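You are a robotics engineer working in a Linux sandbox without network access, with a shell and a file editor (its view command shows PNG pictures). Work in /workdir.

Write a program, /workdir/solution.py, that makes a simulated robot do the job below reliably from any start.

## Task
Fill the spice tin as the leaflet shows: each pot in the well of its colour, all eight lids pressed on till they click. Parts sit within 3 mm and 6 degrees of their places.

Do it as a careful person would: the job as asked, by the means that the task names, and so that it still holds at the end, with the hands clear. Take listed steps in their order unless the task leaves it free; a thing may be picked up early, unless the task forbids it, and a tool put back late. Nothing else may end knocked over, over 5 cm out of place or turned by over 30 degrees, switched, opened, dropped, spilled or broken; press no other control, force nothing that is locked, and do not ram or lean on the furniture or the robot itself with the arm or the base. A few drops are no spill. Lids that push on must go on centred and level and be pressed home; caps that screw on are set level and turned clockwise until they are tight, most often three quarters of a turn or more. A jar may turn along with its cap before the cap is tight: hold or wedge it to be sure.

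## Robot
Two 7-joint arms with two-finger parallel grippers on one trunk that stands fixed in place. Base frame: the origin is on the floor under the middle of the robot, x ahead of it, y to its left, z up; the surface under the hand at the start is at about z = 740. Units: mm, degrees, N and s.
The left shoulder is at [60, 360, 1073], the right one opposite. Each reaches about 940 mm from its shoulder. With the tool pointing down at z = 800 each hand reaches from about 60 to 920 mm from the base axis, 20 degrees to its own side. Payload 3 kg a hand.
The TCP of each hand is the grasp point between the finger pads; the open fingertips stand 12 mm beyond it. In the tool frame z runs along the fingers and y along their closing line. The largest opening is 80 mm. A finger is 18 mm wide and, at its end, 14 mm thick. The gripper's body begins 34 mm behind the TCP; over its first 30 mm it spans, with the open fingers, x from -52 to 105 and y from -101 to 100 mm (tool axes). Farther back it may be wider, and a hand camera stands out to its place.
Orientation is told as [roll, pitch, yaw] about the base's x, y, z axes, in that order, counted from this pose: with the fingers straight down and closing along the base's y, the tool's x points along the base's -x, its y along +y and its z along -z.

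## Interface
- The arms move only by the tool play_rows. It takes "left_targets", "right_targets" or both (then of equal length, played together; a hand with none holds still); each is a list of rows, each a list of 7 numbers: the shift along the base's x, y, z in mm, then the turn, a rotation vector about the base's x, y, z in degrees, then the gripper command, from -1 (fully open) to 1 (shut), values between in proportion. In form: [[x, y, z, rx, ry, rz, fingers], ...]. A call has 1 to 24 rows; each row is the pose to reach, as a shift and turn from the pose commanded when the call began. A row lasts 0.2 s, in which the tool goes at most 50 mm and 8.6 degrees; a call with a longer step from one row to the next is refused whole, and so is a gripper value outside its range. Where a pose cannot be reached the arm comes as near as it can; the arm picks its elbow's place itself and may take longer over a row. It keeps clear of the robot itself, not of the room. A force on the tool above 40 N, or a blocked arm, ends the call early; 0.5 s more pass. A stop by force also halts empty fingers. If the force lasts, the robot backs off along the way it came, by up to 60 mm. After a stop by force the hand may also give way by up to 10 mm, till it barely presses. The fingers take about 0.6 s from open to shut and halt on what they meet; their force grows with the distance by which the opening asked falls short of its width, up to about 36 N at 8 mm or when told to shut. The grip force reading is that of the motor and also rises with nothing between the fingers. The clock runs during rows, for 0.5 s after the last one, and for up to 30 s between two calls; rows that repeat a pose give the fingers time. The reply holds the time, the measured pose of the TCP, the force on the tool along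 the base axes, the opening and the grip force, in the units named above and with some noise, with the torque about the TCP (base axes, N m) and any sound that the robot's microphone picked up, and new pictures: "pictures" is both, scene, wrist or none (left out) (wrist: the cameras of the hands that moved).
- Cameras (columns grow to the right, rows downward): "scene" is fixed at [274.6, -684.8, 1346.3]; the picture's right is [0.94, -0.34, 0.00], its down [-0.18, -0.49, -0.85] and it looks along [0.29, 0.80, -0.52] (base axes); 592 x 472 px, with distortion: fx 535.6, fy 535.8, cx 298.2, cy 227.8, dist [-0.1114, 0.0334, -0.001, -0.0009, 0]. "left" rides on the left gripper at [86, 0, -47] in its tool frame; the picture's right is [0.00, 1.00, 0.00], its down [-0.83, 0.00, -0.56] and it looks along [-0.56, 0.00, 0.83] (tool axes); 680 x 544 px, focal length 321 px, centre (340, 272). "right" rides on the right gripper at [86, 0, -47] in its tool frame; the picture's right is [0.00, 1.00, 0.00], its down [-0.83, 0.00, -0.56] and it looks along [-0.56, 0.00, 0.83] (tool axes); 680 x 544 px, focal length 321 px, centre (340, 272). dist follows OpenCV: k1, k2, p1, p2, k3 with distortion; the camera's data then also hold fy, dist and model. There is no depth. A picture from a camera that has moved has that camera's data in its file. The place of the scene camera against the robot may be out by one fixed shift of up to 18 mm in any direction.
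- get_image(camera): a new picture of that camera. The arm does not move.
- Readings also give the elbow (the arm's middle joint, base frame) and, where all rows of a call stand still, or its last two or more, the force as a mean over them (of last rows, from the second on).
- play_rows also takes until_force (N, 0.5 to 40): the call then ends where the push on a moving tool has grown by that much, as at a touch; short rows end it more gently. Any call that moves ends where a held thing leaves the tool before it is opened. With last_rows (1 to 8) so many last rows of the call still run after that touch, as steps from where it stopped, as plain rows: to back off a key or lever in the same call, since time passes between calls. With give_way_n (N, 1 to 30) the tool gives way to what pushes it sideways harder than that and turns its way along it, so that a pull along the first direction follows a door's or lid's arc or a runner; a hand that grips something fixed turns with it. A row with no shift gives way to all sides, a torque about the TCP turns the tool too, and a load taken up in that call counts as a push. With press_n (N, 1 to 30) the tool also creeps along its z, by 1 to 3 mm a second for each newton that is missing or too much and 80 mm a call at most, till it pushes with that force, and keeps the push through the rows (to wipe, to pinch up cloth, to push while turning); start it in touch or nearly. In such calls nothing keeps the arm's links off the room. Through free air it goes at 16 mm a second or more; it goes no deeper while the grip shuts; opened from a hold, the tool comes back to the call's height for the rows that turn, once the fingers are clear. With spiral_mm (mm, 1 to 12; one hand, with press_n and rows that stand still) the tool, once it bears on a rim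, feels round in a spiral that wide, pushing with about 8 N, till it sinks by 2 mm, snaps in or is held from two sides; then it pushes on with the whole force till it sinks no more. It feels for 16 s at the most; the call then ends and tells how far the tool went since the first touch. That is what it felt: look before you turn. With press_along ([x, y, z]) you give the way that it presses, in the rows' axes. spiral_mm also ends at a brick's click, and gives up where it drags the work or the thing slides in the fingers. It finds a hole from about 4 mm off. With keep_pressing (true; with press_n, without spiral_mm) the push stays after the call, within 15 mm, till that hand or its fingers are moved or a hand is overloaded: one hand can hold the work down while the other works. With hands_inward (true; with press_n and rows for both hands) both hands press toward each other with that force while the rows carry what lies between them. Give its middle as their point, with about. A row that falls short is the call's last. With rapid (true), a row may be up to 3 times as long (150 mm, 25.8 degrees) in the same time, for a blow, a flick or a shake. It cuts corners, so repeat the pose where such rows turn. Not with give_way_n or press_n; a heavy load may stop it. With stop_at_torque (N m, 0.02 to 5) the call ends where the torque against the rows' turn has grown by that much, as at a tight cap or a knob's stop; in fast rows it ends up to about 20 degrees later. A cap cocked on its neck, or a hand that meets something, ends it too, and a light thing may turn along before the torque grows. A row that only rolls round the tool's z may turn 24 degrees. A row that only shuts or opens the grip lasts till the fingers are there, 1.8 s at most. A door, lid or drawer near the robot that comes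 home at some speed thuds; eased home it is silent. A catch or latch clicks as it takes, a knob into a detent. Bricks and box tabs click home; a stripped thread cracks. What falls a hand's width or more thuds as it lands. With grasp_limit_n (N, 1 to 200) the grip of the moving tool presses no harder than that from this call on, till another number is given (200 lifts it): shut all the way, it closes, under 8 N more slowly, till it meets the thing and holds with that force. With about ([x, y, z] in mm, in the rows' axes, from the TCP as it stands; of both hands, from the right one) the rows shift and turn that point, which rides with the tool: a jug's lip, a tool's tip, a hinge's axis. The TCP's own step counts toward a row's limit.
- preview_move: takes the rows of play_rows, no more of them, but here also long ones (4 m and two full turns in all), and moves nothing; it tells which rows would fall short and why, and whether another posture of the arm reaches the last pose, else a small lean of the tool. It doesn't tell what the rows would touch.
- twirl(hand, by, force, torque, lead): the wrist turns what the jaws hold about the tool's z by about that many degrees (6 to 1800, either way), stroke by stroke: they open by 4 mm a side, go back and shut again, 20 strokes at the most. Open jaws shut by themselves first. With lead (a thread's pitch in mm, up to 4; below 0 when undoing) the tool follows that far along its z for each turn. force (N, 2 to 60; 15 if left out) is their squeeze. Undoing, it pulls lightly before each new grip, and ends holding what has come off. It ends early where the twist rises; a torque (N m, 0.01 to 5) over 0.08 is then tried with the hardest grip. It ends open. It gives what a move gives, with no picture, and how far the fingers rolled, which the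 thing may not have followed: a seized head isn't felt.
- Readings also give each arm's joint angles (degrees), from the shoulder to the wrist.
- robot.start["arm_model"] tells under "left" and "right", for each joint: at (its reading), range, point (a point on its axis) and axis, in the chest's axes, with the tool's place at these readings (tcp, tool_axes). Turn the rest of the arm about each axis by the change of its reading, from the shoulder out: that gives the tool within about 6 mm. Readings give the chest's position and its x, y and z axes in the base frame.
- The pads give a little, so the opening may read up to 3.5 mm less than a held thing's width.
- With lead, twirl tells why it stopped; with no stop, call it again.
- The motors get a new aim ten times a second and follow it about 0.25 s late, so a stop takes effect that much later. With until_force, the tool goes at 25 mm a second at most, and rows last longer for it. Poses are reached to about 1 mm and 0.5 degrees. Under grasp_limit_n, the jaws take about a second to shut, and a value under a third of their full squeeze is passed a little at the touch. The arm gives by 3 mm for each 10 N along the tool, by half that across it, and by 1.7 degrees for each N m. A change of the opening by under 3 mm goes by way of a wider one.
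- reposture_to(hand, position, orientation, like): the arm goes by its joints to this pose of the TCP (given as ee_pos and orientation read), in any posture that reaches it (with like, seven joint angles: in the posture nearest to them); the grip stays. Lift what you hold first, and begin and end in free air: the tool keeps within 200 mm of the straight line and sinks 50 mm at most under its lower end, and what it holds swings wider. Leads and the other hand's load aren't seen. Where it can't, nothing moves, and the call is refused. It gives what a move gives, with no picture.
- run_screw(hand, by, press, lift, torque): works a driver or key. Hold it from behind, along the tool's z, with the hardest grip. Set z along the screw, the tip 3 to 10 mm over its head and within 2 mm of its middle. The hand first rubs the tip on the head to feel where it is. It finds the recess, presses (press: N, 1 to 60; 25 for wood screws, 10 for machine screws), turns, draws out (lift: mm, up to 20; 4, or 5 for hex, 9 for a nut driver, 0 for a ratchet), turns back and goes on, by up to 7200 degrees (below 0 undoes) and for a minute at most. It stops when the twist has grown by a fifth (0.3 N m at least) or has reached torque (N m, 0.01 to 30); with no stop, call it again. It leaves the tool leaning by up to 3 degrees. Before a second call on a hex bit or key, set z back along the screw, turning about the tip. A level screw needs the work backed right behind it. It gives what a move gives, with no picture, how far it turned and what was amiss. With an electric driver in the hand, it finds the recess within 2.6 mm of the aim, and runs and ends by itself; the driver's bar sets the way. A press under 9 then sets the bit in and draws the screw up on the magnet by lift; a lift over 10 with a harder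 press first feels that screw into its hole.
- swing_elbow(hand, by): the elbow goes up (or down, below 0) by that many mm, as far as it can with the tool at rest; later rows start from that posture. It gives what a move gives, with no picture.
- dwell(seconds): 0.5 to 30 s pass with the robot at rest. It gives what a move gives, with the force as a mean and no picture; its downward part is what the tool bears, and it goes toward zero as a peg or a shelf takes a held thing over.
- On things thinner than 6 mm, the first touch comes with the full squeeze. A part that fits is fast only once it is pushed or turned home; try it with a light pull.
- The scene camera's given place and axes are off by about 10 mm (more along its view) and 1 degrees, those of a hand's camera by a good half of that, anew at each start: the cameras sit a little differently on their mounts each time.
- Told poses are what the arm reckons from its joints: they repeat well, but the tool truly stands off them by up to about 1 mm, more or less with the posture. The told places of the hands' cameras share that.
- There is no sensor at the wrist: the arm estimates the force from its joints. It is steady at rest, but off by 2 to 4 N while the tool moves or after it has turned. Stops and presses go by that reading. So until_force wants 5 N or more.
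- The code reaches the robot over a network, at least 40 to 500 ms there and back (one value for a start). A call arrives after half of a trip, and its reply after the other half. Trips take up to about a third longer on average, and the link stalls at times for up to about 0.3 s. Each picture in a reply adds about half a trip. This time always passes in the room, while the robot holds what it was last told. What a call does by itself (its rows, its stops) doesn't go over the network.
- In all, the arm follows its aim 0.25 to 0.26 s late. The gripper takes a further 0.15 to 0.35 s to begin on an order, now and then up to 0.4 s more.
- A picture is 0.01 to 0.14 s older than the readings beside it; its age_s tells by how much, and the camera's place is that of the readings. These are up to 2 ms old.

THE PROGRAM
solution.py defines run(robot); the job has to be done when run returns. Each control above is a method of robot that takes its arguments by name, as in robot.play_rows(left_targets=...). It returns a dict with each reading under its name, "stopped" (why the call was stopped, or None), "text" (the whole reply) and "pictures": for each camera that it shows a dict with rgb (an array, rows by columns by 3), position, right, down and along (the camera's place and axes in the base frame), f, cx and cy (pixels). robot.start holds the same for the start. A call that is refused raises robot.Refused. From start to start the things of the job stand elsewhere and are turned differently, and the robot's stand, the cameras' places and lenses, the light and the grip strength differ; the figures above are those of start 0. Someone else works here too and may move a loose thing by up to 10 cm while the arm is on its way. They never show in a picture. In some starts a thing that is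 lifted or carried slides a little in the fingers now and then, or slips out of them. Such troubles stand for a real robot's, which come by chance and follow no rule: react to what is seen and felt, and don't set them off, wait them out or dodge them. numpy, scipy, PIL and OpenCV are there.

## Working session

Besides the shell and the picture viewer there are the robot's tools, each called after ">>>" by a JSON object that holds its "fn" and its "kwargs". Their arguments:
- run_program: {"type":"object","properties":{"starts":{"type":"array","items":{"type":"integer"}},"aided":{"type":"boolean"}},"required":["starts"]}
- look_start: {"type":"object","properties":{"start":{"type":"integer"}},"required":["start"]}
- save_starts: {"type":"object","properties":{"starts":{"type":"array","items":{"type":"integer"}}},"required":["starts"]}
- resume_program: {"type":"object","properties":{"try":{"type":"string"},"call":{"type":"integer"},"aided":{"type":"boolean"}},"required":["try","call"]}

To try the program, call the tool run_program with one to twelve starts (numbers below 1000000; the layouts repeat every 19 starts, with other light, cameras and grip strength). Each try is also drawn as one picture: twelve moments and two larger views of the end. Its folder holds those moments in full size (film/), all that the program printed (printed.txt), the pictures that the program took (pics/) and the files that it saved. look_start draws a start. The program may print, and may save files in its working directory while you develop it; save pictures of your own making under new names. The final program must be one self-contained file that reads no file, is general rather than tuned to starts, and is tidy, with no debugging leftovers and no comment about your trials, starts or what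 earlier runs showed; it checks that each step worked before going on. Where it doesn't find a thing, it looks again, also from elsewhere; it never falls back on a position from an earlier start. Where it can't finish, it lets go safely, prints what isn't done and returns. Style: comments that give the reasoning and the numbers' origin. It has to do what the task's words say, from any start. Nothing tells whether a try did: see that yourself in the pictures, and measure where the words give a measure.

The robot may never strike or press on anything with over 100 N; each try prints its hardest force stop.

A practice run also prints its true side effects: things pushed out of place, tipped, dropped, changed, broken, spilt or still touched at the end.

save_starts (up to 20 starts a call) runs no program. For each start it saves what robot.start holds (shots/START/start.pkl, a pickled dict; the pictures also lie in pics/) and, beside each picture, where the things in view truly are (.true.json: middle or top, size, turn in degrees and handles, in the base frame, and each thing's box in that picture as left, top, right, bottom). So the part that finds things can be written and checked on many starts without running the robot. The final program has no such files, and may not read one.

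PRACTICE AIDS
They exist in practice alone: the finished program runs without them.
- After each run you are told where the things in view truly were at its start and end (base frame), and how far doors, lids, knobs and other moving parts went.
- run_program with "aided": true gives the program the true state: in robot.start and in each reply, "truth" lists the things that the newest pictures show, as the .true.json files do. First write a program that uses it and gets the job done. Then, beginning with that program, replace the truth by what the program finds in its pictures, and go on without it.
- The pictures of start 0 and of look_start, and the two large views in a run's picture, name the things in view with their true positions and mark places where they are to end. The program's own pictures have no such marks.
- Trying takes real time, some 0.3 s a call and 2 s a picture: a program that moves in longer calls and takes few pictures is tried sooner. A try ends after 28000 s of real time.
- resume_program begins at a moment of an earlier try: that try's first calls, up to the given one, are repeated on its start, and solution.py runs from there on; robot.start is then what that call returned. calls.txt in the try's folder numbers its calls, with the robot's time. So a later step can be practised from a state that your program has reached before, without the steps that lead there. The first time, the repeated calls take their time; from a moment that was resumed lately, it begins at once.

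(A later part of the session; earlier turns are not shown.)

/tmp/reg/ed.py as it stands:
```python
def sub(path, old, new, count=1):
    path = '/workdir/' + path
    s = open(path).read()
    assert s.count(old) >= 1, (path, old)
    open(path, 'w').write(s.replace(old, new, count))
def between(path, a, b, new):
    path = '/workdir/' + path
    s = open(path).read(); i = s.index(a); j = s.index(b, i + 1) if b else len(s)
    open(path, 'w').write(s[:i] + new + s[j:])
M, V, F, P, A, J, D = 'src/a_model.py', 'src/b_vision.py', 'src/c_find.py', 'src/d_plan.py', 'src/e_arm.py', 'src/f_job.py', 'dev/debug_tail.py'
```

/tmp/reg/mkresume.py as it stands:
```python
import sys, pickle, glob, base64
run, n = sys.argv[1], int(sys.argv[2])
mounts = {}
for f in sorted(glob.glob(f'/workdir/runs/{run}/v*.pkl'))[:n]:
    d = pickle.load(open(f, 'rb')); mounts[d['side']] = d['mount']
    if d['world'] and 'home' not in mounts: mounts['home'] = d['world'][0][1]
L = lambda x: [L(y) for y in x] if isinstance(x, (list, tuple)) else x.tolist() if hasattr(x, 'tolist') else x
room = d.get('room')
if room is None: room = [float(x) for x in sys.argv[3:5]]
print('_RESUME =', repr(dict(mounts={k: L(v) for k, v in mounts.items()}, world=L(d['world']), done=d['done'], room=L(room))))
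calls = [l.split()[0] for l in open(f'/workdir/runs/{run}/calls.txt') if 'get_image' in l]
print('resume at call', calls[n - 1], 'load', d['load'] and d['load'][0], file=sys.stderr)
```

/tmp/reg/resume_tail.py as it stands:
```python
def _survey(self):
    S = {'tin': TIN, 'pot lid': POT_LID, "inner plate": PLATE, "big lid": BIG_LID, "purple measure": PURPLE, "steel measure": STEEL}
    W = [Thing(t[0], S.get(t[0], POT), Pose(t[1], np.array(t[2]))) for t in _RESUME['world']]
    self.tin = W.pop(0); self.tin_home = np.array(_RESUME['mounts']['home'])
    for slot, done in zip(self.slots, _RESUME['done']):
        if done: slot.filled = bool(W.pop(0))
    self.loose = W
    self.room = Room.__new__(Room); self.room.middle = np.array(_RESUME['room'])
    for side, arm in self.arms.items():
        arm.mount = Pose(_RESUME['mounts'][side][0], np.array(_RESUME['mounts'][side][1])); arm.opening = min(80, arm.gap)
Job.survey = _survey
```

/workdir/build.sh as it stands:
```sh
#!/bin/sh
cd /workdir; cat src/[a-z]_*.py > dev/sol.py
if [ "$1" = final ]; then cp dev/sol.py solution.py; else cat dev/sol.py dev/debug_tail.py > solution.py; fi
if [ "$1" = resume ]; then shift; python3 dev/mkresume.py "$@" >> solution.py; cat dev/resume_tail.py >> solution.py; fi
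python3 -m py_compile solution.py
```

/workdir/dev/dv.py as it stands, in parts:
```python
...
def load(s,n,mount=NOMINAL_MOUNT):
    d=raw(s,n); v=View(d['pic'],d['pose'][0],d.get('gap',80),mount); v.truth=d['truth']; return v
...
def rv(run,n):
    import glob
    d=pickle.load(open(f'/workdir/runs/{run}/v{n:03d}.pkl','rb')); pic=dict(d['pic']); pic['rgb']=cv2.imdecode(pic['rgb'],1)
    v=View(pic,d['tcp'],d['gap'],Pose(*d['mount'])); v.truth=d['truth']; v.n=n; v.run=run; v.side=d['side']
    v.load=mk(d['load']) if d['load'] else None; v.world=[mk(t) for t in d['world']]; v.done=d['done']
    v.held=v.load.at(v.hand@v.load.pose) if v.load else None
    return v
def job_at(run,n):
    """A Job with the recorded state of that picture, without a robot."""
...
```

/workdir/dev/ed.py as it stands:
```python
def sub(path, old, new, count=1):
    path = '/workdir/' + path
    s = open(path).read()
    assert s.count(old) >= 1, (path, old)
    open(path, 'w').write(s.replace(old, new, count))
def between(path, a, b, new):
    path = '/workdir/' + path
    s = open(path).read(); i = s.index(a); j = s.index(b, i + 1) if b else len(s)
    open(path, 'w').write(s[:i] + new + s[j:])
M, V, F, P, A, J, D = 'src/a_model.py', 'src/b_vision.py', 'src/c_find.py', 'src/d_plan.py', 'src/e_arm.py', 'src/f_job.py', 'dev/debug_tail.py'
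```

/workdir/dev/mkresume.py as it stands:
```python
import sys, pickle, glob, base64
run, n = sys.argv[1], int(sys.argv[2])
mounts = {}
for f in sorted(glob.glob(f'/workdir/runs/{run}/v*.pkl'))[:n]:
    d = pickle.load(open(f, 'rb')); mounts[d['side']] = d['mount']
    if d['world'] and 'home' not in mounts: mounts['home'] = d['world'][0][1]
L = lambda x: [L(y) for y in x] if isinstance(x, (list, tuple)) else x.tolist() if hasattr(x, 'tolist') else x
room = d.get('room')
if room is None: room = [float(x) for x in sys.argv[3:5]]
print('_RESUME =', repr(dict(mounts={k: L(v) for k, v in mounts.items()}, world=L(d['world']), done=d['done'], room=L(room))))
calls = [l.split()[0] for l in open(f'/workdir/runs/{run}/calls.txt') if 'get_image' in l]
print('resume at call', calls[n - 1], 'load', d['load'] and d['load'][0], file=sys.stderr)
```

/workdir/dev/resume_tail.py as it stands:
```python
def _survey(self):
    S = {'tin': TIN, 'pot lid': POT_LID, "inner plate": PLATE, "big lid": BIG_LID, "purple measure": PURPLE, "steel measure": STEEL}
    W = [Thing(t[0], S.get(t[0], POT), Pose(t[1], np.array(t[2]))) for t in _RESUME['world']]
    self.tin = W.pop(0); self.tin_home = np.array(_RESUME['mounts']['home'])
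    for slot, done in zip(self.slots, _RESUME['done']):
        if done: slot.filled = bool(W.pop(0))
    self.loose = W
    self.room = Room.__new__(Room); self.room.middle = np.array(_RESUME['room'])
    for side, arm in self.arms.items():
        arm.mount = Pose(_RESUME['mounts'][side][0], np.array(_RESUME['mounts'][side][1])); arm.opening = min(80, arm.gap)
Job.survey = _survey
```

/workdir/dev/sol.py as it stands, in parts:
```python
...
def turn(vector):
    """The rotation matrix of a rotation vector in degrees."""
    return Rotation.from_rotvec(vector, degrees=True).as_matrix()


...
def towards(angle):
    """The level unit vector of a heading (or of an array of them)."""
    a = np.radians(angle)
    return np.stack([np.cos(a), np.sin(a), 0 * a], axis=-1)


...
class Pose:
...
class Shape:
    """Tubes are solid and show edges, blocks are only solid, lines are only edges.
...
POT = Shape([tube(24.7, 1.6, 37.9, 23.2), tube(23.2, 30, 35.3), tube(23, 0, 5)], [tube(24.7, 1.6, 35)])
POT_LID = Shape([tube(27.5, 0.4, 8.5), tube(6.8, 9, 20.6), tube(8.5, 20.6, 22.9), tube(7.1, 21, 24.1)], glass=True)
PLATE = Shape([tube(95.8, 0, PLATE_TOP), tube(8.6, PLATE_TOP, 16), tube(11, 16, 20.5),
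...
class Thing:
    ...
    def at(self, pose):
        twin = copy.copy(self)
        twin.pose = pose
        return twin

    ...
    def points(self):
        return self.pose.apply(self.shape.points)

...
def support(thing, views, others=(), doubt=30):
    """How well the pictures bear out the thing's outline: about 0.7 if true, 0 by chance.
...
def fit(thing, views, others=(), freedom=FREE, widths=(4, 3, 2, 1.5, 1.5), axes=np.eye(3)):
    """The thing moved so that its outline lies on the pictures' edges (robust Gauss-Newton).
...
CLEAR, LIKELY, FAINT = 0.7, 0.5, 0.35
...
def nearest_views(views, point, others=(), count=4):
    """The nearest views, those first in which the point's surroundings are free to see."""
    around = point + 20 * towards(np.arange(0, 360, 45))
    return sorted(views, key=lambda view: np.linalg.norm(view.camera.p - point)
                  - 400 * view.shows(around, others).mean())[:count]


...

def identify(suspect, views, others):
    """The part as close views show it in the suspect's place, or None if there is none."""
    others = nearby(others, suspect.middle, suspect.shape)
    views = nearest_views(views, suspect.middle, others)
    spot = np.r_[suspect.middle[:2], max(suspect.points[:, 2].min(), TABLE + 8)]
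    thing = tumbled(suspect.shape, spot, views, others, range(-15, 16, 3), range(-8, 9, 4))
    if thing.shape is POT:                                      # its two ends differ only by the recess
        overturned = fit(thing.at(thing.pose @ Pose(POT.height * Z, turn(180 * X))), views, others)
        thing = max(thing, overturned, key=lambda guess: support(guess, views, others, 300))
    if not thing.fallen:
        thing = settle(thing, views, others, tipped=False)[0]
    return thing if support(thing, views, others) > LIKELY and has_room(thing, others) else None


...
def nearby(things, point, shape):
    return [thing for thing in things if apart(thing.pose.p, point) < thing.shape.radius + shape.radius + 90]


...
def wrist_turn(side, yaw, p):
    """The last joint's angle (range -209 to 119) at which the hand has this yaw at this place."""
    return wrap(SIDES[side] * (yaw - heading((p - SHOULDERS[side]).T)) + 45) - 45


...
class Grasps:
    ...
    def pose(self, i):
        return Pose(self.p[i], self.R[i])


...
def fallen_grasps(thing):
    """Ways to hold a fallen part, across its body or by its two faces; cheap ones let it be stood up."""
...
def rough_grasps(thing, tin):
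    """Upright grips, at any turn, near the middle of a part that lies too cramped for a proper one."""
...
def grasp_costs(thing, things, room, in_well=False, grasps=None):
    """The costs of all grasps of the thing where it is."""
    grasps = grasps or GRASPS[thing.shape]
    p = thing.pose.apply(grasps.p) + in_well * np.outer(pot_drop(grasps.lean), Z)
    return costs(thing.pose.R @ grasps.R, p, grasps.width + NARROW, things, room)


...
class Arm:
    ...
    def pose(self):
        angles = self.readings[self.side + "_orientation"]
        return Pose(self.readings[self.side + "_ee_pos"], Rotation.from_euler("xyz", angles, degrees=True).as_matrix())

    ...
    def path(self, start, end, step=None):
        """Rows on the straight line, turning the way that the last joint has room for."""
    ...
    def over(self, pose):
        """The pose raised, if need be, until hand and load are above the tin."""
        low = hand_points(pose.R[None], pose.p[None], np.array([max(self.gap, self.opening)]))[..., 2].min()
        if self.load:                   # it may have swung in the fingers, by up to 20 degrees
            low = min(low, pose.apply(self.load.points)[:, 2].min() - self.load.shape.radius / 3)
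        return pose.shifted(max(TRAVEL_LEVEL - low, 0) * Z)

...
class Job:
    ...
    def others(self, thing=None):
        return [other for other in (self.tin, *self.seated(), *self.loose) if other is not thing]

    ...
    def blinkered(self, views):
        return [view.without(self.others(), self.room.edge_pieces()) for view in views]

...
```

View /tmp/a.png

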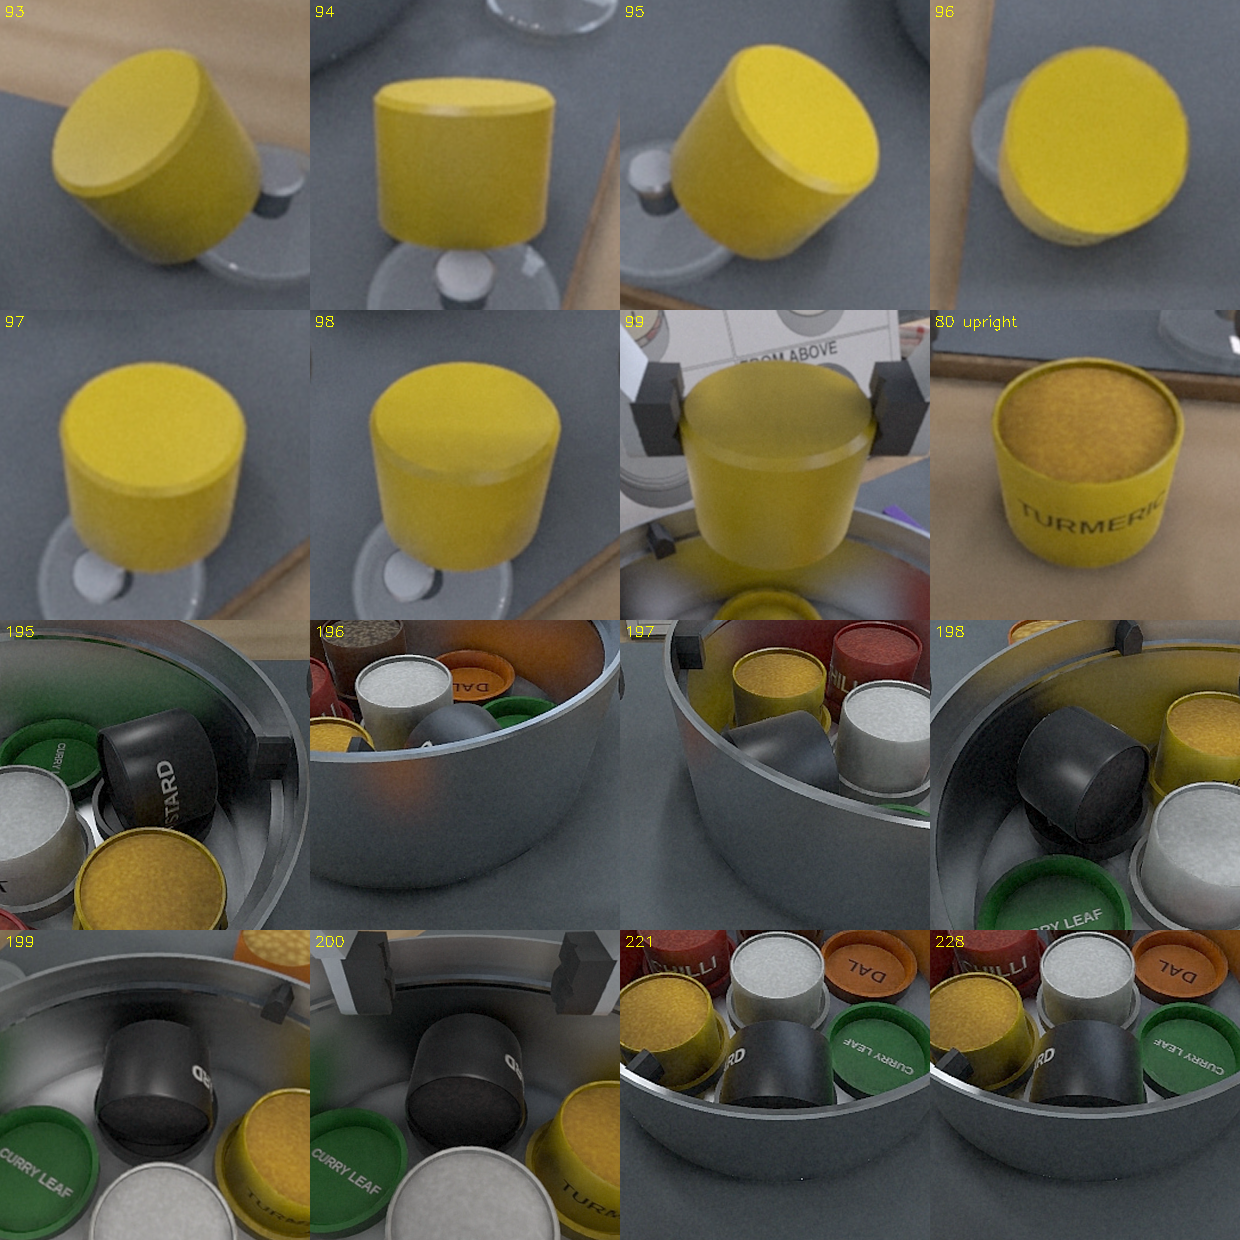

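```bash
cd /workdir; cat > dev/tflip.py <<'E'
import sys,glob; sys.path.insert(0,'/workdir/dev')
from dv import *
from multiprocessing import Pool
def ring(r,z):
    s=copy.copy(POT); k=(abs(np.hypot(*POT.points[:,:2].T)-r)<.1)&(abs(POT.points[:,2]-z)<.1); s.points,s.tangents=POT.points[k],POT.tangents[k]; s.tubes=POT.tubes[1:2]; return s
SP=ring(23.2,35.3)
def case(f):
    kind,p,R,ns,res=pickle.load(open(f,'rb')); run=f.split('/')[-2]
    if kind!='POT' or not res: return
    j=job_at(run,ns[-1]); th=Thing('',POT,Pose(*res)); oth=nearby(j.others(),th.middle,POT)
    V=nearest_views(j.blinkered([rv(run,n) for n in ns[-8:]]),th.middle,oth)
    T=[t for v in V for t in v.truth or [] if t['name'].endswith('pot') and np.linalg.norm(th.middle-t['centre'])<8]
    if not T: return
    return run,ns[-1],th,oth,V,T[0]
def one(f):
    c=case(f)
    if not c: return
    run,n,th,oth,V,t=c
    a=fit(th,V,oth); b=fit(a.at(a.pose@Pose(POT.height*Z,turn(180*X))),V,oth)
    if abs(t['tilt']-90)>6 and abs(a.pose.tilt-t['tilt'])>abs(b.pose.tilt-t['tilt']): a,b=b,a
    s=lambda x:(support(x,V,oth,300),support(Thing('',SP,x.pose),V,oth,15))
    (a0,a1),(b0,b1)=s(a),s(b)
    return f"{run[:3]}-{run[9:]} {n} {t['name'][:5]} t{t['tilt']} all {a0:.2f} {b0:.2f} spice {a1:.2f} {b1:.2f}"+(' <<<' if b0>a0-.02 or b1>a1 else '')
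if __name__=='__main__':
    cv2.setNumThreads(1)
    with Pool(4) as P: print('\n'.join(x for x in P.map(one,sorted(glob.glob('/workdir/runs/0[23]*/id*.pkl'))) if x))
E
time python3 dev/tflip.py
```

```text
022-114 34 salt  t0 all 0.54 0.48 spice 0.64 0.00
022-114 45 salt  t90 all 0.47 0.38 spice 0.40 0.20
022-114 58 salt  t0 all 0.57 0.49 spice 0.74 0.00
022-114 69 salt  t90 all 0.47 0.39 spice 0.40 0.14
022-114 82 salt  t90 all 0.48 0.40 spice 0.46 0.30
022-114 93 salt  t0 all 0.57 0.47 spice 0.77 0.00
022-114 103 salt  t90 all 0.42 0.47 spice 0.32 0.45 <<<
022-115 33 salt  t0 all 0.48 0.46 spice 0.53 0.00 <<<
022-115 48 salt  t89 all 0.41 0.36 spice 0.25 0.10
022-115 62 salt  t0 all 0.51 0.45 spice 0.62 0.00
022-115 77 salt  t90 all 0.43 0.39 spice 0.00 0.44 <<<
022-115 91 salt  t0 all 0.51 0.43 spice 0.66 0.00
022-115 110 salt  t90 all 0.44 0.42 spice 0.00 0.28 <<<
022-115 124 salt  t0 all 0.52 0.45 spice 0.61 0.00
022-117 39 salt  t0 all 0.50 0.45 spice 0.65 0.00
022-117 56 salt  t0 all 0.46 0.43 spice 0.56 0.00
022-117 74 salt  t0 all 0.48 0.44 spice 0.65 0.00
022-117 85 salt  t90 all 0.48 0.43 spice 0.00 0.18 <<<
022-117 97 salt  t90 all 0.46 0.44 spice 0.00 0.18 <<<
022-117 108 salt  t0 all 0.56 0.46 spice 0.72 0.00
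022-117 129 musta t90 all 0.53 0.42 spice 0.58 0.23
022-117 140 musta t0 all 0.50 0.47 spice 0.57 0.00
022-117 161 turme t0 all 0.56 0.48 spice 0.76 0.00
022-117 186 chill t0 all 0.55 0.50 spice 0.68 0.00
022-117 209 dal p t90 all 0.51 0.45 spice 0.52 0.00
022-117 220 dal p t0 all 0.59 0.52 spice 0.67 0.00
022-117 240 dal p t90 all 0.47 0.42 spice 0.46 0.23
022-117 256 dal p t90 all 0.48 0.47 spice 0.47 0.42 <<<
022-117 276 dal p t90 all 0.47 0.42 spice 0.48 0.23
022-117 293 dal p t90 all 0.46 0.41 spice 0.48 0.28
022-117 304 dal p t0 all 0.56 0.50 spice 0.66 0.00
022-119 39 salt  t89 all 0.36 0.29 spice 0.32 0.17
022-119 50 salt  t0 all 0.54 0.49 spice 0.64 0.00
022-119 61 salt  t90 all 0.49 0.47 spice 0.19 0.17
022-119 72 salt  t0 all 0.55 0.47 spice 0.72 0.00
022-119 83 salt  t90 all 0.45 0.39 spice 0.36 0.28
022-119 94 salt  t0 all 0.57 0.48 spice 0.74 0.00
022-119 109 salt  t90 all 0.46 0.37 spice 0.40 0.18
022-125 44 musta t0 all 0.51 0.44 spice 0.70 0.00
022-125 85 turme t88 all 0.43 0.34 spice 0.47 0.00
022-125 99 turme t0 all 0.61 0.51 spice 0.74 0.00
022-125 129 chill t0 all 0.56 0.48 spice 0.70 0.00
022-125 151 dal p t0 all 0.61 0.52 spice 0.80 0.00
022-127 34 salt  t0 all 0.56 0.47 spice 0.71 0.00
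022-127 53 musta t0 all 0.50 0.45 spice 0.72 0.00
023-130 49 turme t0 all 0.59 0.50 spice 0.75 0.00
023-130 78 chill t0 all 0.52 0.46 spice 0.67 0.00
023-130 96 dal p t0 all 0.55 0.48 spice 0.74 0.00
023-131 50 cumin t68 all 0.38 0.23 spice 0.34 0.04
023-131 65 cumin t68 all 0.36 0.24 spice 0.27 0.02
023-131 80 cumin t68 all 0.36 0.23 spice 0.33 -0.02
023-131 95 cumin t68 all 0.37 0.23 spice 0.32 0.03
023-131 110 cumin t68 all 0.42 0.26 spice 0.46 0.01
023-131 125 cumin t68 all 0.35 0.22 spice 0.29 -0.04
023-131 140 cumin t68 all 0.38 0.25 spice 0.31 0.04
023-131 156 cumin t68 all 0.38 0.24 spice 0.34 0.02
023-132 48 turme t0 all 0.59 0.49 spice 0.75 0.00
023-132 66 curry t0 all 0.58 0.49 spice 0.76 0.00
023-132 94 cumin t0 all 0.47 0.39 spice 0.62 0.00
023-133 37 salt  t0 all 0.58 0.48 spice 0.70 0.00
023-133 63 turme t0 all 0.63 0.53 spice 0.81 0.00
023-133 84 cumin t0 all 0.51 0.43 spice 0.66 0.00
023-133 88 curry t90 all 0.43 0.36 spice 0.44 0.17
023-133 99 curry t0 all 0.62 0.52 spice 0.77 0.00
023-134 40 salt  t69 all 0.39 0.27 spice 0.48 0.16
023-134 55 salt  t69 all 0.42 0.28 spice 0.44 0.18
023-134 70 salt  t69 all 0.45 0.28 spice 0.54 0.20
023-134 86 salt  t69 all 0.46 0.30 spice 0.56 0.24
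023-134 101 salt  t69 all 0.45 0.33 spice 0.45 0.25
023-134 116 salt  t69 all 0.46 0.36 spice 0.50 0.16
023-134 131 salt  t69 all 0.47 0.30 spice 0.59 0.18
023-134 146 salt  t69 all 0.45 0.36 spice 0.50 0.28
023-135 39 salt  t0 all 0.56 0.44 spice 0.78 0.00
023-135 62 musta t0 all 0.55 0.47 spice 0.71 0.00
023-135 78 musta t0 all 0.49 0.42 spice 0.62 0.00
023-135 109 cumin t0 all 0.51 0.44 spice 0.64 0.00
024-137 41 salt  t0 all 0.54 0.41 spice 0.71 0.00
024-137 65 turme t64 all 0.44 0.37 spice 0.42 0.20
024-137 76 turme t0 all 0.55 0.45 spice 0.78 0.00
024-137 108 curry t90 all 0.30 0.24 spice 0.17 0.05
024-137 119 curry t0 all 0.54 0.44 spice 0.74 0.00
024-137 141 cumin t20 all 0.48 0.40 spice 0.60 0.00
024-137 163 dal p t0 all 0.57 0.47 spice 0.76 0.00
024-138 50 turme t0 all 0.53 0.45 spice 0.72 0.00
024-138 73 curry t0 all 0.47 0.39 spice 0.64 0.00
024-138 94 chill t0 all 0.58 0.50 spice 0.76 0.00
024-138 112 dal p t0 all 0.54 0.44 spice 0.77 0.00
024-138 123 dal p t180 all 0.55 0.51 spice 0.00 0.43 <<<
024-138 135 dal p t90 all 0.51 0.41 spice 0.60 0.15
024-138 147 dal p t0 all 0.57 0.46 spice 0.73 0.00
024-138 170 cumin t180 all 0.49 0.38 spice 0.00 0.17 <<<
024-138 182 cumin t90 all 0.45 0.38 spice 0.48 0.16
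024-138 193 cumin t0 all 0.56 0.49 spice 0.68 0.00
024-139 43 salt  t180 all 0.53 0.41 spice 0.00 0.13 <<<
024-139 57 salt  t90 all 0.51 0.41 spice 0.00 0.11 <<<
024-139 73 salt  t90 all 0.48 0.41 spice 0.00 0.32 <<<
024-139 84 salt  t90 all 0.48 0.38 spice 0.00 0.16 <<<
024-139 99 salt  t90 all 0.47 0.41 spice 0.00 0.25 <<<
024-139 110 salt  t90 all 0.49 0.42 spice 0.00 0.17 <<<
024-139 121 salt  t0 all 0.58 0.47 spice 0.74 0.00
024-139 147 musta t0 all 0.43 0.36 spice 0.70 0.00
024-139 171 turme t180 all 0.49 0.41 spice 0.00 0.26 <<<
024-139 189 turme t90 all 0.45 0.38 spice 0.52 0.00
024-139 200 turme t0 all 0.60 0.51 spice 0.76 0.00
024-139 223 curry t90 all 0.38 0.28 spice 0.06 0.08 <<<
024-139 234 curry t0 all 0.57 0.48 spice 0.74 0.00
024-139 260 chill t90 all 0.52 0.38 spice 0.65 0.00
024-139 271 chill t0 all 0.56 0.50 spice 0.73 0.00
024-139 294 dal p t0 all 0.56 0.50 spice 0.67 0.00
024-139 314 cumin t90 all 0.49 0.42 spice 0.50 0.15
024-139 325 cumin t0 all 0.57 0.48 spice 0.74 0.00
024-140 47 turme t90 all 0.29 0.38 spice 0.15 0.17 <<<
024-140 58 turme t180 all 0.51 0.46 spice 0.00 0.32 <<<
024-140 78 turme t90 all 0.50 0.43 spice 0.37 0.15
024-140 93 turme t0 all 0.59 0.49 spice 0.76 0.00
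024-140 116 musta t0 all 0.47 0.39 spice 0.61 0.00
024-140 137 chill t180 all 0.53 0.48 spice 0.00 0.36 <<<
024-140 148 chill t90 all 0.45 0.41 spice 0.00 0.23 <<<
024-140 160 chill t0 all 0.59 0.51 spice 0.75 0.00
024-140 187 curry t90 all 0.29 0.27 spice 0.12 0.14 <<<
024-140 199 curry t90 all 0.49 0.43 spice 0.40 0.18
024-140 213 curry t0 all 0.57 0.48 spice 0.75 0.00
024-140 235 cumin t0 all 0.50 0.43 spice 0.63 0.00
024-140 257 dal p t0 all 0.56 0.47 spice 0.73 0.00
024-141 47 chill t0 all 0.46 0.38 spice 0.66 0.00
024-141 152 cumin t90 all 0.43 0.35 spice 0.50 0.16
024-141 163 cumin t0 all 0.56 0.47 spice 0.71 0.00
024-141 197 curry t90 all 0.31 0.31 spice 0.14 0.27 <<<
024-141 208 curry t180 all 0.54 0.46 spice 0.00 0.30 <<<
024-141 219 curry t90 all 0.50 0.43 spice 0.35 0.14
024-141 230 curry t0 all 0.60 0.50 spice 0.77 0.00
025-146 38 salt  t0 all 0.59 0.47 spice 0.74 0.00
028-161 56 chill t0 all 0.55 0.49 spice 0.71 0.00
031-172 51 curry t90 all 0.40 0.32 spice 0.42 0.09
031-172 62 curry t90 all 0.50 0.43 spice 0.52 0.29
031-172 75 curry t0 all 0.56 0.46 spice 0.73 0.00
031-174 50 chill t90 all 0.33 0.35 spice 0.31 0.35 <<<
031-174 61 chill t180 all 0.50 0.44 spice 0.00 0.35 <<<
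031-174 73 chill t90 all 0.45 0.36 spice 0.53 0.07
031-174 84 chill t0 all 0.53 0.44 spice 0.64 0.00
031-177 38 salt  t0 all 0.57 0.44 spice 0.75 0.00
031-177 73 chill t0 all 0.58 0.47 spice 0.75 0.00
031-177 90 dal p t0 all 0.50 0.42 spice 0.66 0.00
031-179 45 salt  t0 all 0.43 0.39 spice 0.49 0.00
031-179 105 cumin t90 all 0.38 0.30 spice 0.47 0.10
031-179 158 cumin t0 all 0.49 0.42 spice 0.65 0.00
031-179 179 musta t90 all 0.39 0.31 spice 0.34 0.07
031-179 190 musta t0 all 0.51 0.42 spice 0.67 0.00
031-179 198 musta t90 all 0.30 0.22 spice 0.29 0.15
031-179 220 musta t90 all 0.27 0.20 spice 0.16 0.00
031-179 227 musta t90 all 0.30 0.25 spice 0.25 0.15
031-179 248 musta t90 all 0.28 0.20 spice 0.24 0.00
031-181 46 salt  t111 all 0.43 0.37 spice 0.46 0.37
031-181 57 salt  t90 all 0.46 0.40 spice 0.47 0.25
031-181 68 salt  t0 all 0.56 0.47 spice 0.72 0.00
031-181 96 turme t149 all 0.51 0.50 spice 0.00 0.37 <<<
031-181 125 chill t0 all 0.55 0.47 spice 0.71 0.00
031-181 149 cumin t0 all 0.50 0.40 spice 0.66 0.00
031-181 165 cumin t0 all 0.51 0.45 spice 0.64 0.00
031-183 47 cumin t0 all 0.49 0.43 spice 0.59 0.00
real	0m33.603s
user	1m2.884s
sys	0m1.928s
```

```bash
cd /workdir; cat > /tmp/t3.py <<'E'
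import sys; sys.path.insert(0,'/workdir/dev')
from dv import *
run='031_start179'
for n in (198,199,200,221,228): v=rv(run,n); print(n,v.side,v.hand.p,round(v.hand.yaw,1),round(v.hand.tilt,1),v.gap)
j=job_at(run,199); res=pickle.load(open(f'runs/{run}/id198.pkl','rb'))[-1]; th=Thing('mustard',POT,Pose(*res))
for G in (fallen_grasps(th),rough_grasps(th,j.tin)):
    for side,t in grasp_costs(th,j.others(),j.room,grasps=G).items():
        c=t+G.cost; print(side,np.isfinite(c).sum())
        for i in np.argsort(c)[:4]:
            h=th.pose@G.pose(i)
            if c[i]<np.inf: print('   ',round(c[i],1),h.p,round(h.yaw),round(h.tilt),G.width[i], wrist_turn(side,h.yaw,h.p))
E
python3 /tmp/t3.py; cat dev/ti.py | head -30
```

```text
198 left [675.9  -8.7 853.9] 69.7 0.2 80.1
199 right [690.8  24.7 892.5] 119.4 0.2 52.0
200 right [692.5  25.9 834.9] 120.3 0.2 52.0
221 left [692.1  25.3 893.1] -60.4 0.3 51.0
228 left [691.5  25.8 892.3] -60.1 0.1 52.0
left 0
right 0
left 1
    38.1 [690.58  25.11 802.75] -61 0 47.28176523316186 -32.54004099448423
right 2
    38.4 [690.58  25.11 802.75] 119 0 47.28176523316188 -88.0747901512267
    38.5 [690.58  25.11 802.75] -61 0 47.28176523316186 91.9252098487733
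from dv import *
import glob, time
for f in sorted(glob.glob(f'/workdir/runs/{sys.argv[1]}*/id*.pkl')):
    run=f.split('/')[-2]; key,p,R,ns,res=pickle.load(open(f,'rb'))
    th=Thing('',globals()[key],Pose(p,R)); j=job_at(run,ns[-1]); views=[rv(run,k) for k in ns[-8:]]
    t=min(views[-1].truth,key=lambda t:np.linalg.norm(th.middle-t['centre'])); t0=time.time()
    views=j.blinkered(views); r=identify(th,views,j.others())
    real=np.linalg.norm(th.middle-t['centre'])<25 and 'plate' not in t['name']
    s=r and support(r,nearest_views(views,r.middle,j.others()),j.others())
    ok=(real and r and abs(r.pose.tilt-t['tilt'])<4 and np.linalg.norm(r.middle-t['centre'])<3) or (not real and not r)
    print(run[-3:],ns[-1],f'{s:.2f}' if r else '-',end=' | ') if ok else print('\nBAD',run,ns[-1],key,th.middle.round(),r and (r.middle,r.pose.tilt,s),t['name'],t['centre'],t['tilt'])
```

```bash
cd /workdir; grep -c SPICE_SURFACE src/*.py | tr '\n' ' '; python3 - <<'E'
import sys; sys.path.insert(0,'dev')
from ed import *
sub(M,"""POT_LID = Shape(""","""SPICE_SURFACE = Shape(lines=[23.2 * towards(angle + np.array([-8, 8])) + 35.3 * Z for angle in range(0, 360, 12)])
POT_LID = Shape(""")
sub(F,"""    if thing.shape is POT:                                      # its two ends differ only by the recess
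        overturned = fit(thing.at(thing.pose @ Pose(POT.height * Z, turn(180 * X))), views, others)
        thing = max(thing, overturned, key=lambda guess: support(guess, views, others, 300))
""","""    if thing.shape is POT:
        thing = which_end_up(thing, views, others)
""")
sub(F,"""def identify(suspect, views, others):
""",'''def which_end_up(pot, views, others):
    """The pot as it is or turned over. Its ends look much alike, but one that stands shows its spice."""
    def merit(guess):
        spice = support(Thing("", SPICE_SURFACE, guess.pose), views, [guess, *others])
        return support(guess, views, others, 300) + (0 if guess.fallen else 0.3 * (spice - LIKELY))
    return max(pot, fit(pot.at(pot.pose @ Pose(POT.height * Z, turn(180 * X))), views, others), key=merit)


def identify(suspect, views, others):
''')
E
./build.sh final; cat > dev/tflip2.py <<'E'
import sys,glob; sys.path.insert(0,'/workdir/dev')
from dv import *
from multiprocessing import Pool
def one(f):
    kind,p,R,ns,res=pickle.load(open(f,'rb')); run=f.split('/')[-2]
    if kind!='POT' or not res: return
    j=job_at(run,ns[-1]); old=Thing('',POT,Pose(*res)); V=j.blinkered([rv(run,n) for n in ns[-8:]])
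    T=[t for v in V for t in v.truth or [] if t['name'].endswith('pot') and np.linalg.norm(old.middle-t['centre'])<8]
    if not T or 50<T[0]['tilt']<130: return
    r=identify(Thing('',POT,Pose(p,R)),V,j.others())
    return run,ns[-1],T[0]['tilt'],r and round(r.pose.tilt)
if __name__=='__main__':
    cv2.setNumThreads(1)
    with Pool(4) as P: L=[x for x in P.map(one,sorted(glob.glob('/workdir/runs/0[23]*/id*.pkl'))) if x]
    print(len(L),'cases; wrong:',[x for x in L if x[3] is None or abs(x[2]-x[3])>5]); print([x[2:] for x in L if x[2]>100])
E
time python3 dev/tflip2.py
```

```text
src/a_model.py:0 src/b_vision.py:0 src/c_find.py:0 src/d_plan.py:0 src/e_arm.py:0 src/f_job.py:0 90 cases; wrong: []
[(180, 180), (180, 180), (180, 180), (180, 180), (180, 180), (180, 179), (180, 180), (180, 179), (149, 149)]
real	3m26.713s
user	6m33.668s
sys	0m1.796s
```

```bash
cd /workdir; ./build.sh final; cp solution.py dev/final_v2.py; wc -l solution.py; grep -n -i "DEV ONLY\|truth\|open(\|pickle\|debug\|todo" solution.py; awk 'length>120' solution.py; python3 - <<'E'
import ast,collections,re
s=open('solution.py').read(); t=ast.parse(s); words=collections.Counter(re.findall(r'\w+',s))
names=[n.name for n in ast.walk(t) if isinstance(n,(ast.FunctionDef,ast.ClassDef))]+[n.id for n in ast.walk(t) if isinstance(n,ast.Name) and isinstance(n.ctx,ast.Store)]+[a.asname or a.name for n in ast.walk(t) if isinstance(n,(ast.Import,ast.ImportFrom)) for a in n.names]
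print('unused:',sorted({n for n in names if words[n]==1}))
E
```

```text
1861 solution.py
unused: ['__matmul__']
```

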